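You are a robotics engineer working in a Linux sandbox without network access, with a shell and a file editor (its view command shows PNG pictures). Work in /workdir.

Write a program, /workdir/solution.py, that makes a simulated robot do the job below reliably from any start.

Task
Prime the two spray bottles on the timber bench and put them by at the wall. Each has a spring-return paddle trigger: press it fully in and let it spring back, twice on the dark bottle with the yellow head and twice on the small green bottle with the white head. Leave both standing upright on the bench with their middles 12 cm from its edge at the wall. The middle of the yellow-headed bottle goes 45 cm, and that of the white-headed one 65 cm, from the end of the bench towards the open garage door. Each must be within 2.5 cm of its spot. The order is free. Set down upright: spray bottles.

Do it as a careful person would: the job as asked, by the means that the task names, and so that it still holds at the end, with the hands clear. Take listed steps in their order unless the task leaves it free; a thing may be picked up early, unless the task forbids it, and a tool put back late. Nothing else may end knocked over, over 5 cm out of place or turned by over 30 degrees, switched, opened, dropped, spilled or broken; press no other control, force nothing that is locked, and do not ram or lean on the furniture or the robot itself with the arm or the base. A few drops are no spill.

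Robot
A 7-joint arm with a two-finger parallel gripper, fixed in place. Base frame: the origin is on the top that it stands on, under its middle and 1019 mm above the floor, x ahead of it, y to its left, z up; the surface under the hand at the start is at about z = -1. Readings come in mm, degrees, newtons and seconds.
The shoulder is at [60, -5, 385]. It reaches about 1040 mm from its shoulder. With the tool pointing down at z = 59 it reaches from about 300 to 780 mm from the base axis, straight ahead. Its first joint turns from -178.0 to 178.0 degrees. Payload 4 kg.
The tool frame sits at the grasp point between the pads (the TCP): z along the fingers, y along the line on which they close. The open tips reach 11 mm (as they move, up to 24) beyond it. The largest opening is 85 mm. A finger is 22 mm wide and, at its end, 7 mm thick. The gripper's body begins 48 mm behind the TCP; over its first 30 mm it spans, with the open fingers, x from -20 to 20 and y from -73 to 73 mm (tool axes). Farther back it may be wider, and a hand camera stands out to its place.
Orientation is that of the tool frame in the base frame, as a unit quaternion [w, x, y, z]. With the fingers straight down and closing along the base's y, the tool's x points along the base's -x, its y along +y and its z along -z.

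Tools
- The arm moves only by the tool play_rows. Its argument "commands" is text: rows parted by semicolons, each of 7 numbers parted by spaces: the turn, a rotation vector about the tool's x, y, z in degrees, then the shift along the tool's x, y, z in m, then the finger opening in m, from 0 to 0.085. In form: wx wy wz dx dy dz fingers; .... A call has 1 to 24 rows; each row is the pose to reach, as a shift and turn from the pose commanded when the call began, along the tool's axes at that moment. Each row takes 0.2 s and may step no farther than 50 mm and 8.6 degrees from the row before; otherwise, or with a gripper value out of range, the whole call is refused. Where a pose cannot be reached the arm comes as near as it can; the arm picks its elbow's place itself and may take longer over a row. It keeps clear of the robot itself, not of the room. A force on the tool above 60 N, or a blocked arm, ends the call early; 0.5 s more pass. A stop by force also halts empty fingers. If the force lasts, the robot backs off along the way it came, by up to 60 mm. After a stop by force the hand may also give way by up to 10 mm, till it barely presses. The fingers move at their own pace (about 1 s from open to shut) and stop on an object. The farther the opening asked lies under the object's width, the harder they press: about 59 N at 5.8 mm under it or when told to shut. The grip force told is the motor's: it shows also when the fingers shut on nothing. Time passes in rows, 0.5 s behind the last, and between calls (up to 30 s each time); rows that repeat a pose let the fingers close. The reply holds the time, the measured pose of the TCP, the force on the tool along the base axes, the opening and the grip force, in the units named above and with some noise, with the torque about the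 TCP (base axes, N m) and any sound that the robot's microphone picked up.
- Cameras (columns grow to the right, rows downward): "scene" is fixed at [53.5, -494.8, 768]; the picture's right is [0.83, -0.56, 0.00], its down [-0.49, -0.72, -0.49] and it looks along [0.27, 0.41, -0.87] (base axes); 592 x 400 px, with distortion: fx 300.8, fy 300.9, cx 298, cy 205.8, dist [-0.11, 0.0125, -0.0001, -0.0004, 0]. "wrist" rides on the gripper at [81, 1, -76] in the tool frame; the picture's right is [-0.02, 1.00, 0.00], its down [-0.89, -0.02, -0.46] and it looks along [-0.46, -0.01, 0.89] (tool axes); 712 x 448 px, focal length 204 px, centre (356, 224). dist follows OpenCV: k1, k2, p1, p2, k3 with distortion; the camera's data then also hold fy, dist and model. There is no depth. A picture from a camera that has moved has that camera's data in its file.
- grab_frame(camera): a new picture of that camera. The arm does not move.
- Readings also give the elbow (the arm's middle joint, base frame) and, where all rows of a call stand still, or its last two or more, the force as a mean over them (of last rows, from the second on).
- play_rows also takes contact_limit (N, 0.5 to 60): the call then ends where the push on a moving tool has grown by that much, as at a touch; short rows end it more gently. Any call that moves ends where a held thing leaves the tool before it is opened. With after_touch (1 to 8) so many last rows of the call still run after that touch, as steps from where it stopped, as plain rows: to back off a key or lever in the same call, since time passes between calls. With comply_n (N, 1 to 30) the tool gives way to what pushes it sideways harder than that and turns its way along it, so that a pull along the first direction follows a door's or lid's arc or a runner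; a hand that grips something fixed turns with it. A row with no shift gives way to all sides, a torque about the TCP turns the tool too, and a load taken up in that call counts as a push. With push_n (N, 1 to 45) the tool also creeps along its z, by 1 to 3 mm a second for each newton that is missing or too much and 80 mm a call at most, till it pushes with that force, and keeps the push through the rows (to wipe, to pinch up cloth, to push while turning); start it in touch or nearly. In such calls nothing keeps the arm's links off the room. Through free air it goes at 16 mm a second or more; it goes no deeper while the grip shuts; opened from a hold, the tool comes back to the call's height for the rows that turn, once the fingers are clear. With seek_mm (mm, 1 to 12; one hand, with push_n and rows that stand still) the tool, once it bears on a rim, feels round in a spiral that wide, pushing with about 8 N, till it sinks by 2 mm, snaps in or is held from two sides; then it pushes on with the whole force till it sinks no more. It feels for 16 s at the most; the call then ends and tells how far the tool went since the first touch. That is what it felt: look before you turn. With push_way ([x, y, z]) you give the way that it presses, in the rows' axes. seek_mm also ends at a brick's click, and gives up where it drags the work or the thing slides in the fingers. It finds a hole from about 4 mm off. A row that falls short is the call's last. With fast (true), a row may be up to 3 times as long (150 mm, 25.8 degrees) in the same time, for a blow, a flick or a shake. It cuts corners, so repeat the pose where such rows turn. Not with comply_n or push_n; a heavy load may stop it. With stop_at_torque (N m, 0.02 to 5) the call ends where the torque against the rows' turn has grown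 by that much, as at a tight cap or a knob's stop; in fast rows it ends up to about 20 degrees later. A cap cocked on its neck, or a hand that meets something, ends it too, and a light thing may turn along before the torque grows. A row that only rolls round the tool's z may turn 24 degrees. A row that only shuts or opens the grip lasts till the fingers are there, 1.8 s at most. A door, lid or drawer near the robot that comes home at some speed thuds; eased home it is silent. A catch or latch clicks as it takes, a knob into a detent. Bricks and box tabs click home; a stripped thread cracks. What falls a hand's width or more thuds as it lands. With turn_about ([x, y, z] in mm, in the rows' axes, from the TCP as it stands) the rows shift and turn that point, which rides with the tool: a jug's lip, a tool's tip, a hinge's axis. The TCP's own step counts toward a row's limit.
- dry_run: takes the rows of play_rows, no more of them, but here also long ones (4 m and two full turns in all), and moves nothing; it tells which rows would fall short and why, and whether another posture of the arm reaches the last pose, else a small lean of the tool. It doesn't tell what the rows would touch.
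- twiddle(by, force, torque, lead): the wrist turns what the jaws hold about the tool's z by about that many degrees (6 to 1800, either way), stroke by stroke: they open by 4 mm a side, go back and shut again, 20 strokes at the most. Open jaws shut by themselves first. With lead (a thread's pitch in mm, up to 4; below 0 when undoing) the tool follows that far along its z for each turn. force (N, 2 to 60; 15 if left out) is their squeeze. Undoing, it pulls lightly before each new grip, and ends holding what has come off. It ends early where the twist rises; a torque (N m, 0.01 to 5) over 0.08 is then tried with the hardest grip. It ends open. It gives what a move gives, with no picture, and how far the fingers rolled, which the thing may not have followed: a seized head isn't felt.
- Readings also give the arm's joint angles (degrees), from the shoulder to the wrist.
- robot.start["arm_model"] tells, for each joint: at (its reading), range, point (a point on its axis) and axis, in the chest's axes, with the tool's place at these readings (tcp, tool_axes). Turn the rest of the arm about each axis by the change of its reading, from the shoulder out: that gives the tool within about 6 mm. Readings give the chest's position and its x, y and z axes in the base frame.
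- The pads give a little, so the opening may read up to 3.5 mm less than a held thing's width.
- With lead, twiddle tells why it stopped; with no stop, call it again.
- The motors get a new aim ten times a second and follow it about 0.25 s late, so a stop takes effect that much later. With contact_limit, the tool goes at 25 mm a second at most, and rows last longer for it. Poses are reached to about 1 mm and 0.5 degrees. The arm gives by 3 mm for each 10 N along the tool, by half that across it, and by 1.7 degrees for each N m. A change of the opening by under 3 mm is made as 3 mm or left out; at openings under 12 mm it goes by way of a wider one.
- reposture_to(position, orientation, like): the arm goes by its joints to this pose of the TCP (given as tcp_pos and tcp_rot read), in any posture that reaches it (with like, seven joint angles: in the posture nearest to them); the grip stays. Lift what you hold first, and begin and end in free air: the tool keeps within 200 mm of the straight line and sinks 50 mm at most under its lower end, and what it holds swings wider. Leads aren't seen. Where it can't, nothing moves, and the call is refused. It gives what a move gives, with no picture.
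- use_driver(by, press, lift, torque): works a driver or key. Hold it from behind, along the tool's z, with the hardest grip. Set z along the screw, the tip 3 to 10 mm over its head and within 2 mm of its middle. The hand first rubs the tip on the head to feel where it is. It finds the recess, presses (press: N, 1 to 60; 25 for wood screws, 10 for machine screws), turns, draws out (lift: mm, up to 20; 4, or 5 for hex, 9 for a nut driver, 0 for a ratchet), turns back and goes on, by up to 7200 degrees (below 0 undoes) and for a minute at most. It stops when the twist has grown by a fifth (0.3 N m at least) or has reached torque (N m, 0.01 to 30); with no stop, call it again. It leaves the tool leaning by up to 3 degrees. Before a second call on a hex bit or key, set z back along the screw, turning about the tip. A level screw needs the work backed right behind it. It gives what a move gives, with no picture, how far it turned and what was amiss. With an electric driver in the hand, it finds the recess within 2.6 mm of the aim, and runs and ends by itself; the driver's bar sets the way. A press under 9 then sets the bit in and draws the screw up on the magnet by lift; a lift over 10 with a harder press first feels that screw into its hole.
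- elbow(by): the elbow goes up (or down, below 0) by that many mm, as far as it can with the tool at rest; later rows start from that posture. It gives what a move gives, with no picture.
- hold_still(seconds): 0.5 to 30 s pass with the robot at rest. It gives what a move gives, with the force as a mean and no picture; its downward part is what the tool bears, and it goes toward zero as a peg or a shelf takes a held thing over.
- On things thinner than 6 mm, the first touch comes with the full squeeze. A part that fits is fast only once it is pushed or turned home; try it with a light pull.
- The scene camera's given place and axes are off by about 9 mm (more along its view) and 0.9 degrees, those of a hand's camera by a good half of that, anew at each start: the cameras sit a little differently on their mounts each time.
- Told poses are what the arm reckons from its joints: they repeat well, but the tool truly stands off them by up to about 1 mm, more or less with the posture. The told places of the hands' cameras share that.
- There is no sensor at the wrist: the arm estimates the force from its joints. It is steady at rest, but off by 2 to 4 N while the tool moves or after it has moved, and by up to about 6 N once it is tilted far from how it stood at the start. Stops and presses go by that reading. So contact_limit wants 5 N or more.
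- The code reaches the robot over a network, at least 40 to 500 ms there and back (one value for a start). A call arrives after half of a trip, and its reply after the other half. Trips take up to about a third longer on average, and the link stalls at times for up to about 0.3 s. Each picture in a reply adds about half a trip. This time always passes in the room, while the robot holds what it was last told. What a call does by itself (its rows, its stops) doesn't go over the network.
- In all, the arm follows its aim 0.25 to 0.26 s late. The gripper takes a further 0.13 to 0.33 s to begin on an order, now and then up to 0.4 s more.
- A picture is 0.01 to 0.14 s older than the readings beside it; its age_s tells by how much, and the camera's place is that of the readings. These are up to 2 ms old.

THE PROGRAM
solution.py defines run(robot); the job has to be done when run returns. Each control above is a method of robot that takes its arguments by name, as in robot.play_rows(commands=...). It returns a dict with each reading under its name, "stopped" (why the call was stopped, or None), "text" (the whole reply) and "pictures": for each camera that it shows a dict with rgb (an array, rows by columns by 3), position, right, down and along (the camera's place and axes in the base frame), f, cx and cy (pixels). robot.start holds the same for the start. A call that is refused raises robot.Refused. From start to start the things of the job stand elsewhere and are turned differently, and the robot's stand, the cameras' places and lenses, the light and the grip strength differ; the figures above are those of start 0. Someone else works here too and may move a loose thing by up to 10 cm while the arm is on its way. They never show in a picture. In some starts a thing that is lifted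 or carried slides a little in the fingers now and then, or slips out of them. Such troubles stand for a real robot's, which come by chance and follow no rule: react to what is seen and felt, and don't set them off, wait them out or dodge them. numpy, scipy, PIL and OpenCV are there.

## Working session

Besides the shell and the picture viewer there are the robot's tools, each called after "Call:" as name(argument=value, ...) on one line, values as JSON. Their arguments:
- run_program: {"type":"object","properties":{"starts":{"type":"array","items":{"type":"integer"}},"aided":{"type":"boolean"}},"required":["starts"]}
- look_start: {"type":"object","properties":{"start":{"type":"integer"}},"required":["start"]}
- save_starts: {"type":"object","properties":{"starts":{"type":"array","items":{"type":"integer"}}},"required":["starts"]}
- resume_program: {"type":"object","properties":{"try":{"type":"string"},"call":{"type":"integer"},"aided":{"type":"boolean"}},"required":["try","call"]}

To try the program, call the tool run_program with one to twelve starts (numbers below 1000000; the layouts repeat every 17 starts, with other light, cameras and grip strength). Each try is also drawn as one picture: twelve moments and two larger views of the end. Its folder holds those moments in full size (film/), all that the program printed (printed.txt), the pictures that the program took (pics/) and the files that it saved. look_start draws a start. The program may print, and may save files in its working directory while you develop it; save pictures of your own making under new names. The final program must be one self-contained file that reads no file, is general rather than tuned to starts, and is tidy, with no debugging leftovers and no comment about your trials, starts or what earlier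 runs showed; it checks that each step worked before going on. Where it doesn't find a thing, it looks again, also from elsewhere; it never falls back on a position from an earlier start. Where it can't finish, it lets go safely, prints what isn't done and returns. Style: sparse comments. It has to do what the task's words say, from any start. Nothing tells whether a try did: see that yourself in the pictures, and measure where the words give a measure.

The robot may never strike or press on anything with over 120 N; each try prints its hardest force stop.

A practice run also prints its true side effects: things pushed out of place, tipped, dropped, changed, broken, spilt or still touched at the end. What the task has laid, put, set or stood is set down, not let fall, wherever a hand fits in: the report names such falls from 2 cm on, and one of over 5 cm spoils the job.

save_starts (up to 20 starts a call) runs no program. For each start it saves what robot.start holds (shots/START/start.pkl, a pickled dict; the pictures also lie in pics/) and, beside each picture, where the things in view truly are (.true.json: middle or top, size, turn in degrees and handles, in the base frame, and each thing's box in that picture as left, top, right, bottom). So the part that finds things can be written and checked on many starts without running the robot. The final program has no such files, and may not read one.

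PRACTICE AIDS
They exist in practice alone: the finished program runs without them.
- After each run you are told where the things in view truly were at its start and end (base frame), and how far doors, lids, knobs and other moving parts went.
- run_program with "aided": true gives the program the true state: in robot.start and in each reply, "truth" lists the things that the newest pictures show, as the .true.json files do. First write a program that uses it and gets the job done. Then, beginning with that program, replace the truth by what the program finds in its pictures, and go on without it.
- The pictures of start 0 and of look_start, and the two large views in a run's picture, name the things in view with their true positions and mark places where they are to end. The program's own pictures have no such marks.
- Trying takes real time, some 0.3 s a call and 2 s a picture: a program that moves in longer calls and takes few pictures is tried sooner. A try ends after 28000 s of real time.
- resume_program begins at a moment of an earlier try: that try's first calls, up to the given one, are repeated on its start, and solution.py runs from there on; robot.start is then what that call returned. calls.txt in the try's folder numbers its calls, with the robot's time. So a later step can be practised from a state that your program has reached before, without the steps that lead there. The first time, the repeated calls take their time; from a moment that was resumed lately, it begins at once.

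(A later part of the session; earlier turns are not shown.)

View /workdir/dev/o.jpg

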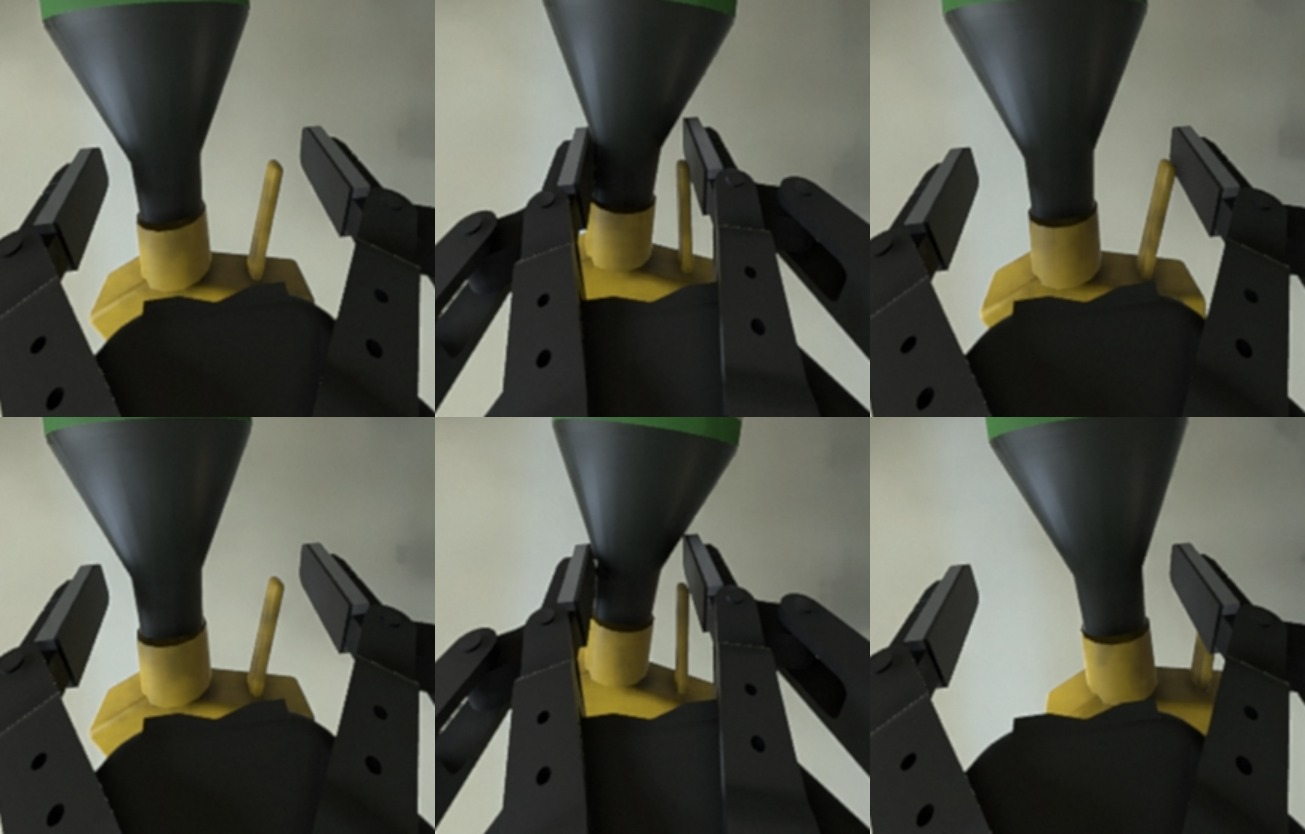

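```bash
cd /workdir && cat src/a_head.py src/b_view.py src/c_bottle.py dev/shapes.py
```

```text
"""Stand two spray bottles at the wall of the bench and prime each with two trigger strokes.

Lengths are in mm and angles in degrees, in the base frame unless said otherwise.
"""
import itertools
from contextlib import suppress
from dataclasses import dataclass, replace

import cv2
import numpy as np
from scipy import ndimage
from scipy.optimize import least_squares
from scipy.sparse import coo_matrix
from scipy.sparse.csgraph import dijkstra
from scipy.spatial.transform import Rotation

UP = np.array([0.0, 0.0, 1.0])
FLAT = np.array([1.0, 1.0, 0.0])


class Setback(Exception):
    """A step did not work."""


def level(heading):
    return np.array([np.cos(np.radians(heading)), np.sin(np.radians(heading)), 0.0])


def turn(vector):
    return Rotation.from_rotvec(vector, degrees=True).as_matrix()


def turn_between(a, b):
    return Rotation.from_matrix(a.T @ b).as_rotvec(degrees=True)


def wrap(angle, period=360):
    return (angle + period / 2) % period - period / 2


def aim(heading, pitch, camera_below=False):
    """Tool axes for fingers that point along heading, pitch degrees below the horizontal."""
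    p = np.radians(pitch)
    z = level(heading) * np.cos(p) - UP * np.sin(p)
    x = (level(heading) * np.sin(p) + UP * np.cos(p)) * (-1 if camera_below else 1)
    return np.column_stack([x, np.cross(z, x), z])


def finger_reach(opening):
    """How far the fingertips stand beyond the TCP; they swing on links."""
    return np.sqrt(57.15 ** 2 - (opening / 2 - 5.3) ** 2) - 32.4


# ---------------------------------------------------------------- pictures

class View:
    """A picture of the hand camera; mount corrects the camera's told place."""

    def __init__(self, picture, tcp, axes, opening, mount):
        self.picture, self.tcp, self.axes, self.opening = picture, tcp, axes, opening
        self.rgb = np.ascontiguousarray(picture["rgb"], np.uint8)
        self.smooth = cv2.GaussianBlur(self.rgb.astype(np.float32), (0, 0), 0.7)
        self.focal = np.array([picture["f"], picture.get("fy", picture["f"])])
        self.centre = np.array([picture["cx"], picture["cy"]]) - 0.5
        self.set_mount(mount)
        self.clear = self.past_hand()

    def set_mount(self, mount):
        told = np.column_stack([self.picture[k] for k in ("right", "down", "along")])
        self.origin = self.picture["position"] + told @ mount[:3]
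        self.frame = told @ turn(mount[3:])

    def depth(self, points):
        return (points - self.origin) @ self.frame[:, 2]

    def project(self, points):
        local = (points - self.origin) @ self.frame
        return local[..., :2] / np.maximum(local[..., 2:], 1.0) * self.focal + self.centre

    def rays(self, pixels):
        flat = (pixels - self.centre) / self.focal
        rays = np.concatenate([flat, np.ones_like(flat[..., :1])], -1) @ self.frame.T
        return rays / np.linalg.norm(rays, axis=-1, keepdims=True)

    def on_level(self, pixels, height):
        rays = self.rays(pixels)
        return self.origin + rays * (height - self.origin[2]) / np.minimum(rays[..., 2:], -1e-3)

    def past_hand(self):
        """Mask of the pixels that the gripper does not cover."""
        half, tip = self.opening / 2, finger_reach(self.opening)
        pad = [(12, half - 1, tip + 1), (12, half + 13, tip + 1), (12, half - 1, tip - 38), (12, half + 17, tip - 38)]
        link = [(15, half + 3, tip - 34), (15, half + 34, tip - 42), (21, half + 2, tip - 42),
                (21, 4, -66), (21, 76, -80)]
        palm = [(20, 0, -47), (20, 26, -47), (40, 0, -80), (34, 38, -80)]
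        mask = np.ones(self.rgb.shape[:2], np.uint8)
        for part, side in itertools.product((pad, link, palm), (1, -1)):
            corners = np.vstack([np.array(part) * [x, side, 1] for x in (1, -1)])
            pixels = self.project(self.tcp + corners @ self.axes.T)
            cv2.fillConvexPoly(mask, cv2.convexHull(np.clip(pixels, -9000, 9000).astype(np.int32)), 0)
        return cv2.erode(mask, np.ones((7, 7), np.uint8), borderValue=0)


def sample(image, pixels):
    """Image values at pixels (rows by columns by 2); zero outside."""
    pixels = np.clip(pixels, -9, 9000).astype(np.float32)
    return cv2.remap(image.astype(np.float32, copy=False), pixels[..., 0], pixels[..., 1], cv2.INTER_LINEAR)


def closest_approach(a, b, pixels_a, pixels_b):
    """Points where pairs of sight lines meet, and by how many pixels they miss."""
    u, v, base = a.rays(pixels_a), b.rays(pixels_b), b.origin - a.origin
    normal = np.cross(u, v)
    size = np.linalg.norm(normal, axis=1) + 1e-9
    along_u = np.sum(np.cross(base, v) * normal, 1) / size ** 2
    along_v = np.sum(np.cross(base, u) * normal, 1) / size ** 2
    miss = normal @ base / size / (np.hypot(along_u, along_v) + 1e-6) * a.focal[0]
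    return (a.origin + u * along_u[:, None] + b.origin + v * along_v[:, None]) / 2, miss


def calibrate(views):
    """The camera's mount error and the bench height, from features seen in several views."""
    sift = cv2.SIFT_create(2500, contrastThreshold=0.012, enable_precise_upscale=True)
    found = []
    for view in views:
        mask = cv2.erode(view.clear, np.ones((21, 21), np.uint8))
        keys, codes = sift.detectAndCompute(cv2.cvtColor(view.rgb, cv2.COLOR_RGB2GRAY), mask)
        if len(keys) > 1:
            found.append((view, np.array([k.pt for k in keys]), np.sqrt(codes / codes.sum(1, keepdims=True))))
    pairs = []
    for (a, at_a, codes_a), (b, at_b, codes_b) in itertools.combinations(found, 2):
        matches = [m for m, n in cv2.BFMatcher().knnMatch(codes_a, codes_b, k=2) if m.distance < 0.8 * n.distance]
        pairs.append((a, b, at_a[[m.queryIdx for m in matches]], at_b[[m.trainIdx for m in matches]]))

    def misses(mount, used):
        for view in views:
            view.set_mount(mount)
        return np.concatenate([closest_approach(*pair)[1] for pair in used] + [mount / [8, 8, 8, 1, 1, 1]])

    mount = np.zeros(6)
    for gate in (12, 3, 1.5):
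        used = []
        for a, b, at_a, at_b in pairs:
            points, miss = closest_approach(a, b, at_a, at_b)
            good = (abs(miss) < gate) & (a.depth(points) > 130) & (b.depth(points) > 130)
            used.append((a, b, at_a[good], at_b[good]))
        if sum(len(pair[2]) for pair in used) < 60:
            raise Setback("too few features to calibrate the hand camera")
        mount = least_squares(misses, mount, args=(used,), loss="cauchy", f_scale=gate / 4).x
        misses(mount, used)
    for view in views:
        view.clear = view.past_hand()
    points = np.vstack([closest_approach(*pair)[0] for pair in used])
    heights = points[np.all(abs(points - [600, 40, 0]) < [480, 320, 30], axis=1), 2]
    if len(heights) < 10:
        raise Setback("the bench top was not seen")
    return mount, np.median(heights[abs(heights - np.median(heights)) < 6])


# ---------------------------------------------------------------- bottles

def ramp(value, low, high):
    return np.clip((value - low) / (high - low), 0, 1)


def likeness(rgb):
    """How much each pixel looks like each colour of the bottles, from 0 to 1."""
    hue, sat, val = np.moveaxis(cv2.cvtColor(rgb / np.float32(255), cv2.COLOR_RGB2HSV), -1, 0)
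    vivid = ramp(sat, 0.45, 0.62) * ramp(val, 0.1, 0.2)
    return {"yellow": vivid * ramp(hue, 32, 39) * ramp(hue, 72, 62),
            "orange": vivid * ramp(hue, 15, 22) * ramp(hue, 47, 40),
            "green": ramp(sat, 0.2, 0.35) * ramp(hue, 70, 90) * ramp(hue, 175, 160) * ramp(val, 0.05, 0.12),
            "white": ramp(sat, 0.26, 0.14) * ramp(val, 0.3, 0.55),
            "dark": ramp(val, 0.42, 0.28) * ramp(sat * val, 0.14, 0.07)}


def slab(profile, half_width, bevel=0.0):
    """Corners of a side profile (x, z) drawn out across the bottle."""
    outer = np.array(profile, float)
    middle, half = (outer.max(0) + outer.min(0)) / 2, np.ptp(outer, axis=0) / 2
    inner = middle + (outer - middle) * (1 - bevel / half)
    return np.array([(x, side * y, z) for side in (1, -1)
                     for ring, y in ((outer, half_width - bevel), (inner, half_width)) for x, z in ring])


def lathe(*rings):
    """Corners of a stack of ellipses (half length, half width, z)."""
    angles = np.linspace(0, 2 * np.pi, 24, endpoint=False)
    return np.array([(a * np.cos(t), b * np.sin(t), z) for a, b, z in rings for t in angles])


@dataclass(frozen=True, eq=False)
class Kind:
    """A bottle's shape at nominal size: origin under the neck, nozzle towards -x."""
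    name: str
    from_end: float     # its spot's distance from the bench's door end
    parts: dict         # name: (colour, corners of a convex piece)
    marks: tuple        # (colour, x, z) of inner points, for the coarse search
    height: float
    head_width: float
    pivot: tuple        # of the trigger
    swing: float        # the trigger's full turn
    press_at: tuple     # low on the trigger, for leverage
    back_at: tuple      # where the other finger backs the neck
    press_pitch: float


#SHAPES
KINDS = (WHITE, YELLOW)


@dataclass(frozen=True, eq=False)
class Bottle:
    """State: foot x, y, z, yaw, lean about own x and y, scale across, scale up, trigger angle."""
    kind: Kind
    state: np.ndarray

    @property
    def foot(self):
        return self.state[:3]

    @property
    def yaw(self):
        return self.state[3]

    @property
    def lean(self):
        return np.hypot(*self.state[4:6])

    @property
    def scale(self):
        return self.state[[6, 6, 7]]

    @property
    def trigger(self):
        return self.state[8]

    @property
    def axes(self):
        return turn(UP * self.yaw) @ turn([*self.state[4:6], 0])

    @property
    def middle(self):
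        return self.place([MIDDLE_X, 0, self.kind.height / 2])

    @property
    def head(self):
        return self.place([0, 0, self.kind.height - 17])

    def place(self, points):
        return self.foot + (points * self.scale) @ self.axes.T

    def standing(self, foot, yaw):
        return replace(self, state=np.r_[foot, yaw, 0, 0, self.state[6:8], 0])

    def pieces(self):
        swing, pivot, to_base = turn([0, -self.trigger, 0]), self.kind.pivot, self.axes * self.scale
        return [self.foot + ((corners - pivot) @ swing.T + pivot if name.startswith("trigger") else corners) @ to_base.T
                for name, (_, corners) in self.kind.parts.items()]


def hull_mask(view, corners):
    mask = np.zeros(view.clear.shape, np.uint8)
    if view.depth(corners).min() > 5:
        pixels = np.clip(view.project(corners), -9000, 9000) * 16
        cv2.fillConvexPoly(mask, cv2.convexHull(pixels.astype(np.int32)), 1, shift=4)
    return mask


def outline(view, bottle, clear):
    """Visible outline samples: two corner numbers, the share between them, the normal, the piece."""
    pieces = bottle.pieces()
    masks = [hull_mask(view, corners) for corners in pieces]
    away = [np.linalg.norm(corners.mean(0) - view.origin) for corners in pieces]
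    firsts = np.cumsum([0] + [len(corners) for corners in pieces])
    rows = [np.zeros((0, 6))]
    for k, (corners, (colour, _)) in enumerate(zip(pieces, bottle.kind.parts.values())):
        if colour is None or masks[k].sum() < 6:
            continue
        pixels = view.project(corners)
        ring = cv2.convexHull(pixels.astype(np.float32), returnPoints=False).ravel()
        sides = pixels[np.roll(ring, -1)] - pixels[ring]
        lengths = np.linalg.norm(sides, axis=1) + 1e-9
        ends = np.cumsum(lengths)
        spacing = max(2.0, view.focal[0] / away[k] * (6 if k < 2 else 2))
        run = np.arange(1, ends[-1], spacing)
        side = np.searchsorted(ends, run)
        share = 1 - (ends[side] - run) / lengths[side]
        normal = sides[side][:, ::-1] * [1, -1] / lengths[side, None]
        outside = pixels[ring[side]] + sides[side] * share[:, None] + 1.5 * normal
        free = clear.copy()
        for j, mask in enumerate(masks):
            if j != k and (away[j] < away[k] + 60 or k < 2):
                free[mask > 0] = 0
        seen = sample(free, outside[None])[0] > 0.9
        rows.append(np.column_stack([ring[side] + firsts[k], np.roll(ring, -1)[side] + firsts[k],
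                                     share, normal, np.full(len(run), k)])[seen])
    return np.vstack(rows)


def outline_points(corners, samples):
    first, second, share = samples[:, 0].astype(int), samples[:, 1].astype(int), samples[:, 2:3]
    return corners[first] * (1 - share) + corners[second] * share


def edge_offsets(view, bottle, samples, reach):
    """For each outline sample, the pixels along its normal to the real edge; NaN where none shows."""
    points = outline_points(np.vstack(bottle.pieces()), samples)
    span = np.clip(reach * view.focal[0] / view.depth(points).mean(), 2.5, 30)
    steps = np.arange(-np.ceil(span) - 2, np.ceil(span) + 2.1, 0.5)
    strips = sample(view.smooth, view.project(points)[:, None] + samples[:, None, 3:5] * steps[:, None])
    colours = np.array([colour for colour, _ in bottle.kind.parts.values()])[samples[:, 5].astype(int)]
    like = sum(value * (colours == colour)[:, None] for colour, value in likeness(strips).items())
    slope = np.linalg.norm(strips[:, 5:-3] - strips[:, 3:-5], axis=2)
    peak = slope >= ndimage.maximum_filter1d(slope, 3, axis=1, mode="constant", cval=999)
    fitting = like[:, :-8] * (1 - 0.7 * like[:, 8:])
    if view.origin[2] < bottle.head[2]:  # from below, the shaded bottle stands dark against the wall
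        fitting = np.maximum(fitting, ramp(strips[:, :-8].sum(2) / (strips[:, 8:].sum(2) + 1), 0.9, 0.7))
    merit = peak * np.sqrt(slope) * fitting
    best = np.argmax(merit * np.exp(-0.7 * (steps[4:-4] / span) ** 2), axis=1).clip(1, slope.shape[1] - 2)
    each = np.arange(len(best))
    before, at, after = (slope[each, best + d] for d in (-1, 0, 1))
    offsets = steps[4:-4][best] + 0.25 * (after - before) / np.maximum(2 * at - before - after, 1e-6)
    return np.where(merit[each, best] > 0.8, offsets, np.nan)


def fit(views, guess, slack, others=(), reaches=(12, 7, 4, 2.5, 2)):
    """Fit a bottle's outline to the views, within about slack of the guess.

    Also returns each view's share of the outline that lies on a real edge (NaN where it is out of sight).
    """
    slack, bottle = np.array(slack, float), guess
    free = slack > 0
    clear = [view.clear.copy() for view in views]
    for (view, mask), other in itertools.product(zip(views, clear), others):
        for corners in other.pieces():
            if np.linalg.norm(corners.mean(0) - view.origin) < np.linalg.norm(guess.head - view.origin):
                mask[hull_mask(view, corners) > 0] = 0

    def varied(change):
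        state = guess.state.copy()
        state[free] += change * slack[free]
        return replace(guess, state=state)

    def misses(change, targets, soft):
        corners = np.vstack(varied(change).pieces())
        pixels = np.concatenate([np.sum((view.project(outline_points(corners, samples)) - edge) * samples[:, 3:5], 1)
                                 for view, samples, edge in targets])
        return np.r_[0.5 * soft * np.sign(pixels) * np.sqrt(np.log1p((pixels / soft) ** 2)), change]

    change, support = np.zeros(free.sum()), np.full(len(views), np.nan)
    for reach in reaches:
        targets, corners = [], np.vstack(bottle.pieces())
        for k, view in enumerate(views):
            samples = outline(view, bottle, clear[k])
            support[k] = np.nan
            if np.sum(samples[:, 5] > 2) >= 20:
                offsets = edge_offsets(view, bottle, samples, reach)
                points, good = outline_points(corners, samples), np.isfinite(offsets)
                edge = view.project(points) + samples[:, 3:5] * offsets[:, None]
                targets.append((view, samples[good], edge[good]))
                support[k] = np.mean(abs(offsets) < 0.8 + 1.2 * view.focal[0] / view.depth(points))
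        if not targets:
            break
        change = least_squares(misses, change, args=(targets, max(0.6, reach / 4)), max_nfev=12).x
        bottle = varied(change)
    return bottle, support


def candidates(views, kind, height, scales, count=3):
    """Upright poses at which the views show the bottle's colours best."""
    cell = 5
    grid = np.stack(np.meshgrid(np.arange(100, 1150, cell), np.arange(-380, 460, cell), [0], indexing="ij"), -1)[:, :, 0]
    maps = [likeness(view.smooth) for view in views]
    best, poses = np.zeros(grid.shape[:2]), np.zeros((*grid.shape[:2], 2))
    for scale in scales:
        layers = {}
        for colour, z in {(colour, z) for colour, _, z in kind.marks}:
            total, seen = 0, 0.3
            for view, like in zip(views, maps):
                pixels = view.project(grid + UP * (height + z * scale))
                total, seen = total + sample(like[colour] * view.clear, pixels), seen + sample(view.clear, pixels)
            layers[colour, z] = cv2.GaussianBlur(total / seen, (0, 0), 0.8)
        for yaw in range(-180, 180, 12):
            votes = {}
            for colour, x, z in kind.marks:
                layer = layers[colour, z]
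                at, left, right = (np.roll(layer, -np.rint((level(yaw) * x + level(yaw + 90) * y)[:2] / cell).astype(int), (0, 1))
                                   for y in (0, 26, -26))
                narrow = z > kind.height - 30
                votes.setdefault(colour, []).append(at - narrow * 0.7 * np.minimum(left, right))
            means = [np.mean(vote, axis=0).clip(0) for vote in votes.values()]
            score = means[0] * np.prod([0.15 + mean for mean in means[1:]], axis=0)
            poses[score > best] = yaw, scale
            best = np.maximum(best, score)
    for _ in range(count):
        i, j = np.unravel_index(np.argmax(best), best.shape)
        yield Bottle(kind, np.array([*grid[i, j, :2], height, poses[i, j, 0], 0, 0, 1, poses[i, j, 1], 0]))
        best[np.linalg.norm(grid - grid[i, j], axis=2) < 18] = 0


MIDDLE_X = -7
WHITE = Kind(
    name="white-headed bottle", from_end=650, height=241, head_width=24,
    parts={"body": (None, lathe((41, 26, 0), (41, 26, 85))),
           "shoulder": ("green", lathe((41, 26, 85), (36.5, 24, 100), (12.5, 13, 150))),
           "neck": ("green", lathe((13, 13, 148), (13, 13, 175))),
           "collar": ("orange", lathe((16, 16, 175), (16, 16, 194))),
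           "stem": ("orange", lathe((10.5, 10.5, 194), (10.5, 10.5, 208))),
           "head": ("white", slab([(-42, 241), (24, 236.5), (31, 229.5), (38, 204.5), (-9, 205), (-43, 219)], 12, 2)),
           "tail": ("white", slab([(12.5, 208), (35, 216.5), (39, 199), (35, 193)], 12, 2)),
           "nozzle": ("orange", slab([(-57, 221), (-57, 237.5), (-43, 237.5), (-43, 221)], 7.5, 1)),
           "trigger": ("orange", slab([(-39.5, 217), (-30.5, 215), (-39, 191), (-46, 187)], 7, 1)),
           "trigger tip": ("orange", slab([(-39, 191), (-46, 187), (-38, 166.5), (-43.5, 167)], 7, 1))},
    marks=(("white", -36, 232), ("white", -15, 228), ("white", 6, 226), ("white", 26, 226), ("orange", -51, 230),
           ("orange", 0, 184), ("green", 0, 135), ("green", -24, 95), ("green", 24, 95)),
    pivot=(-35.5, 0, 218), swing=20, press_at=(-44.4, 0, 174), back_at=(16, 0, 183), press_pitch=15)
YELLOW = Kind(
    name="yellow-headed bottle", from_end=450, height=270, head_width=27,
    parts={"body": (None, lathe((43.5, 27, 0), (43.5, 27, 123))),
           "shoulder": ("dark", lathe((43.5, 27, 123), (14.5, 14.5, 184.5))),
           "neck": ("dark", lathe((14.5, 14.5, 184.5), (14.5, 14.5, 207))),
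           "collar": ("yellow", lathe((15.5, 15.5, 207), (15.5, 15.5, 231))),
           "head": ("yellow", slab([(-59.5, 262), (19, 269.5), (36.5, 241.5), (13, 229.5), (-59.5, 247)], 12.5, 1.5)),
           "trigger": ("yellow", slab([(-37, 242), (-32.5, 240.5), (-48.5, 191), (-52.5, 192.5)], 5.5, 1))},
    marks=(("yellow", -52, 257), ("yellow", -34, 257), ("yellow", -16, 257), ("yellow", 4, 257), ("yellow", 24, 250),
           ("dark", 0, 185), ("dark", -20, 145), ("dark", 20, 145)),
    pivot=(-34.5, 0, 243), swing=24, press_at=(-51, 0, 197), back_at=(14.5, 0, 202.5), press_pitch=20)
```

```bash
cd /workdir && cat src/d_bench.py src/e_arm.py
```

```text
# ---------------------------------------------------------------- bench

FROM_WALL = 120
CELL = 5


@dataclass(frozen=True)
class Bench:
    """The top, by its corner at the wall and the door end and the heading of its planks."""
    corner: np.ndarray
    yaw: float

    @property
    def to_wall(self):
        return level(self.yaw + 90)

    def point(self, from_end, from_wall):
        return self.corner - np.multiply.outer(from_end, level(self.yaw)) - np.multiply.outer(from_wall, self.to_wall)

    def from_end(self, points):
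        return (self.corner - points) @ level(self.yaw)

    def from_wall(self, points):
        return (self.corner - points) @ self.to_wall

    def spot(self, kind):
        return self.point(kind.from_end, FROM_WALL)

    def grid(self):
        return self.point(*np.meshgrid(np.arange(0, 1000, CELL), np.arange(0, 530, CELL), indexing="ij"))

    def cells(self, points):
        return np.rint(np.stack([self.from_end(points), self.from_wall(points)], -1) / CELL).astype(np.int32)


def log_colours(views, points):
    """Log RGB of a grid of points in each view, masked where the view does not show them."""
    layers = []
    for view in views:
        pixels = view.project(points)
        hidden = np.repeat(sample(view.clear, pixels)[..., None] < 0.99, 3, -1)
        layers.append(np.ma.array(np.log(sample(view.smooth, pixels) + 8), mask=hidden))
    return np.ma.stack(layers)


def measure_bench(views, height):
    """Heading from the plank joints, wall edge from where the wood's colour ends, door end from its straight edge."""
    def patch(yaw, along, across):
        return along[:, None, None] * level(yaw) + across[:, None] * level(yaw + 90) + UP * height

    def joints(yaw):
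        grey = log_colours(views, patch(yaw, np.arange(230, 850, 8), np.arange(-220, 300, 2))).mean(-1)
        dips = (grey[..., :-6] + grey[..., 6:] - 2 * grey[..., 3:-3]).clip(-1, 1)
        return np.sum(dips.mean((0, 1)) ** 2)

    yaw = max(np.arange(-14, 14.1, 1), key=joints)
    yaw = max(yaw + np.arange(-0.75, 0.8, 0.15), key=joints)

    across = np.arange(120, 480, 2)
    colours = log_colours(views, patch(yaw, np.arange(250, 850, 4), across))
    warmth = np.ma.median(np.ma.median(colours[..., 0] - colours[..., 2], 0), 0).filled(0)
    drop = -ndimage.gaussian_filter1d(ndimage.median_filter(warmth, 15), 4, order=1)
    near = np.argmax(drop[:-25]) + np.arange(-3, 9)
    grey = np.ma.median(np.ma.median(colours.mean(-1), 0), 0).filled(9)
    wall = across[near[np.argmin(grey[near])]]

    along = np.arange(820, 1300, 2)
    colours = log_colours(views, patch(yaw, along, np.arange(wall - 520, wall - 15, 4)))
    step = np.sqrt(((colours[:, 4:] - colours[:, :-4]) ** 2).sum(-1))
    edge = np.ma.median(step, 0).clip(0, 0.5).mean(1).filled(0)
    edge -= ndimage.median_filter(edge, 17)
    if drop[:-25].max() < 0.004 or edge.max() < 0.04:
        raise Setback("the bench's edges were not seen")
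    return Bench(level(yaw) * along[2 + np.argmax(edge)] + level(yaw + 90) * wall + UP * height, yaw)


def clutter(bench, views, bottles):
    """Mask of the bench cells that things other than the bottles take up."""
    grid = bench.grid()
    covers = [cv2.dilate(sum((hull_mask(view, corners) for bottle in bottles for corners in bottle.pieces()),
                             1 - view.clear), np.ones((7, 7), np.uint8)) for view in views]
    wood = np.ma.median(log_colours(views, grid).reshape(len(views), -1, 3), 1)
    taken = np.zeros(grid.shape[:2], bool)
    for height in (10, 70):
        points = grid + UP * height
        off = (log_colours(views, points) - wood[:, None, None]).filled(0)
        strange = (np.ptp(off, axis=-1) > 0.4) | (off.mean(-1) < -0.65)
        seen = []
        for view, cover in zip(views, covers):
            pixels = view.project(points)
            behind = view.on_level(pixels, bench.corner[2])
            seen.append((sample(cover, pixels) == 0) & (sample(view.clear, pixels) > 0.99)
                        & (abs(bench.from_wall(behind) - 270) < 255) & (bench.from_end(behind) > 0))
        count = np.sum(seen, 0)
        taken |= ndimage.binary_opening((count >= 2) & (np.sum(strange & seen, 0) > 0.7 * count), np.ones((4, 4)))
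    return taken


def plan_route(bench, start, goal, hazards):
    """Waypoints for a bottle's foot; a hazard is a mask of cells and the offsets that must miss it."""
    grid = bench.grid()
    room = np.minimum(bench.from_wall(grid) - 65, 520 - bench.from_wall(grid))
    for taken, offsets in hazards:
        shape = np.zeros((61, 61), np.uint8)
        cv2.fillConvexPoly(shape, cv2.convexHull(30 + bench.cells(bench.corner + offsets)[:, ::-1]), 1)
        blocked = cv2.dilate(taken.astype(np.uint8), shape) > 0
        if blocked.any():
            gap = ndimage.distance_transform_edt(~blocked) - ndimage.distance_transform_edt(blocked)
            room = np.minimum(room, gap * CELL)
    cost = 1 + (np.maximum(30 - room, 0) / 10) ** 3
    index = np.arange(cost.size).reshape(cost.shape)
    links = [(index[1:], index[:-1], 1), (index[:, 1:], index[:, :-1], 1),
             (index[1:, 1:], index[:-1, :-1], 1.414), (index[1:, :-1], index[:-1, 1:], 1.414)]
    a, b = (np.concatenate([link[k].ravel() for link in links]) for k in (0, 1))
    weights = np.concatenate([np.full(link[0].size, link[2]) for link in links]) * (cost.flat[a] + cost.flat[b])

    def node(points):
        return np.ravel_multi_index(tuple(bench.cells(points).T), cost.shape, mode="clip")

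    towards = dijkstra(coo_matrix((weights, (a, b)), (cost.size,) * 2), False, node(goal), True)[1]
    nodes = [node(start)]
    while towards[nodes[-1]] >= 0:
        nodes.append(towards[nodes[-1]])
    path = np.vstack([start, grid.reshape(-1, 3)[nodes[1:-1]], goal])
    route, i = [], 0
    while i < len(path) - 1:
        i = next(j for j in range(len(path) - 1, i, -1) if j == i + 1
                 or room.flat[node(np.linspace(path[i], path[j], 80))].min() >= min(22, room.flat[node(path[i:j + 1])].min() - 2))
        route.append(path[i])
    return route


# ---------------------------------------------------------------- arm

SHOULDER = np.array([60.0, 0.0, 385.0])
CRUISE = 400
WIDE = 85


def overhead(position):
    return position * FLAT + UP * CRUISE


def poses_between(start, goal, step):
    """Even steps from one pose to another; a degree counts as 5.5 mm."""
    shift, spin = goal[0] - start[0], turn_between(start[1], goal[1])
    count = np.ceil(max(step, np.linalg.norm(shift), 5.5 * np.linalg.norm(spin)) / step)
    return [(start[0] + shift * share, start[1] @ turn(spin * share)) for share in np.arange(1, count + 1) / count]


def hand_balls(tcp, axes, opening):
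    """Centres and radii of balls that cover the fingers, the cameras and the wrist."""
    half, tip = opening / 2, finger_reach(opening)
    paired = [(0, half + 4, tip - 10, 12), (0, half + 17, tip - 42, 16), (0, 46, -78, 22), (0, 25, -115, 38),
              (55, 30, -160, 22)]
    single = [(81, 0, -84, 26), (0, 0, -170, 48), (0, 0, -235, 50), (0, 0, -310, 72)]
    balls = np.array(single + paired + [(x, -y, z, radius) for x, y, z, radius in paired], float)
    return tcp + balls[:, :3] @ axes.T, balls[:, 3]


def reach_margin(tcp, axes):
    stretch = np.linalg.norm(tcp - 310 * axes[:, 2] - SHOULDER)
    return min(stretch - 265, 725 - stretch)


class Arm:
    """Straight moves of the tool, and pictures from its camera."""

    def __init__(self, robot):
        self.robot, self.mount, self.order = robot, np.zeros(6), WIDE
        self.note(robot.start)

    def note(self, reply):
        self.tcp = np.array(reply["tcp_pos"], float)
        self.axes = Rotation.from_quat(np.roll(reply["tcp_rot"], -1)).as_matrix()
        self.commanded = self.tcp, self.axes
        self.opening, self.squeeze = reply["opening"], reply["finger_force"]
        self.force, self.joints = np.array(reply["wrist_force"], float), reply["joint angles"]

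    def rows(self, poses, orders):
        origin, frame = self.commanded
        rows = [(*turn_between(frame, axes), *(position - origin) @ frame / 1000, order / 1000)
                for (position, axes), order in zip(poses, np.broadcast_to(orders, len(poses)))]
        return "; ".join(" ".join(f"{value:.5f}" for value in row) for row in rows)

    def reaches(self, poses):
        return "would fall short" not in self.robot.dry_run(commands=self.rows(poses, self.order))["text"]

    def play(self, poses, orders, **options):
        reply = self.robot.play_rows(commands=self.rows(poses, orders), **options)
        self.note(reply)
        if not reply["stopped"] and self.stalled() and np.linalg.norm(poses[-1][0] - self.tcp) < 10:
            self.commanded = poses[-1]  # under load the arm stands off its command
        return reply["stopped"]

    def glide(self, position, axes=None, step=40, **options):
        """Go straight, step mm a row; returns why it was stopped, if it was."""
        goal = position, self.commanded[1] if axes is None else axes
        for _ in range(6):
            poses = poses_between(self.commanded, goal, step)
            stopped = self.play(poses[:24], self.order, **options)
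            if stopped or len(poses) <= 24:
                return stopped
        return "the arm made no headway"

    def move(self, position, axes=None, step=40, **options):
        stopped = self.glide(position, axes, step, **options)
        if stopped or np.linalg.norm(position - self.tcp) > 10:
            raise Setback(stopped or "the arm fell short of a pose")

    def rise(self):
        if self.tcp[2] < CRUISE - 10:
            self.glide(overhead(self.tcp), step=25)

    def raise_elbow(self):
        """Keeps the elbow from leaning over towards the wall."""
        with suppress(self.robot.Refused):
            self.note(self.robot.elbow(by=100))

    def grip(self, order):
        self.order = order
        if self.play([self.commanded] * 3, order):
            self.play([self.commanded] * 3, order)

    def work_fingers(self, orders, pose_at):
        """Step through the orders, with the tool at the pose that belongs to each."""
        self.order = orders[-1]
        orders = [*orders] + [self.order] * 3
        if self.play([pose_at(order) for order in orders], orders):
            self.glide(*pose_at(self.order), step=10)
            self.grip(self.order)

    def stalled(self):
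        """Whether something keeps the fingers from their order."""
        return self.opening > self.order + 1.2 and self.squeeze > 5

    def look(self):
        picture = self.robot.grab_frame(camera="wrist")["pictures"]["wrist"]
        return View(picture, self.tcp, self.axes, self.opening, self.mount)
```

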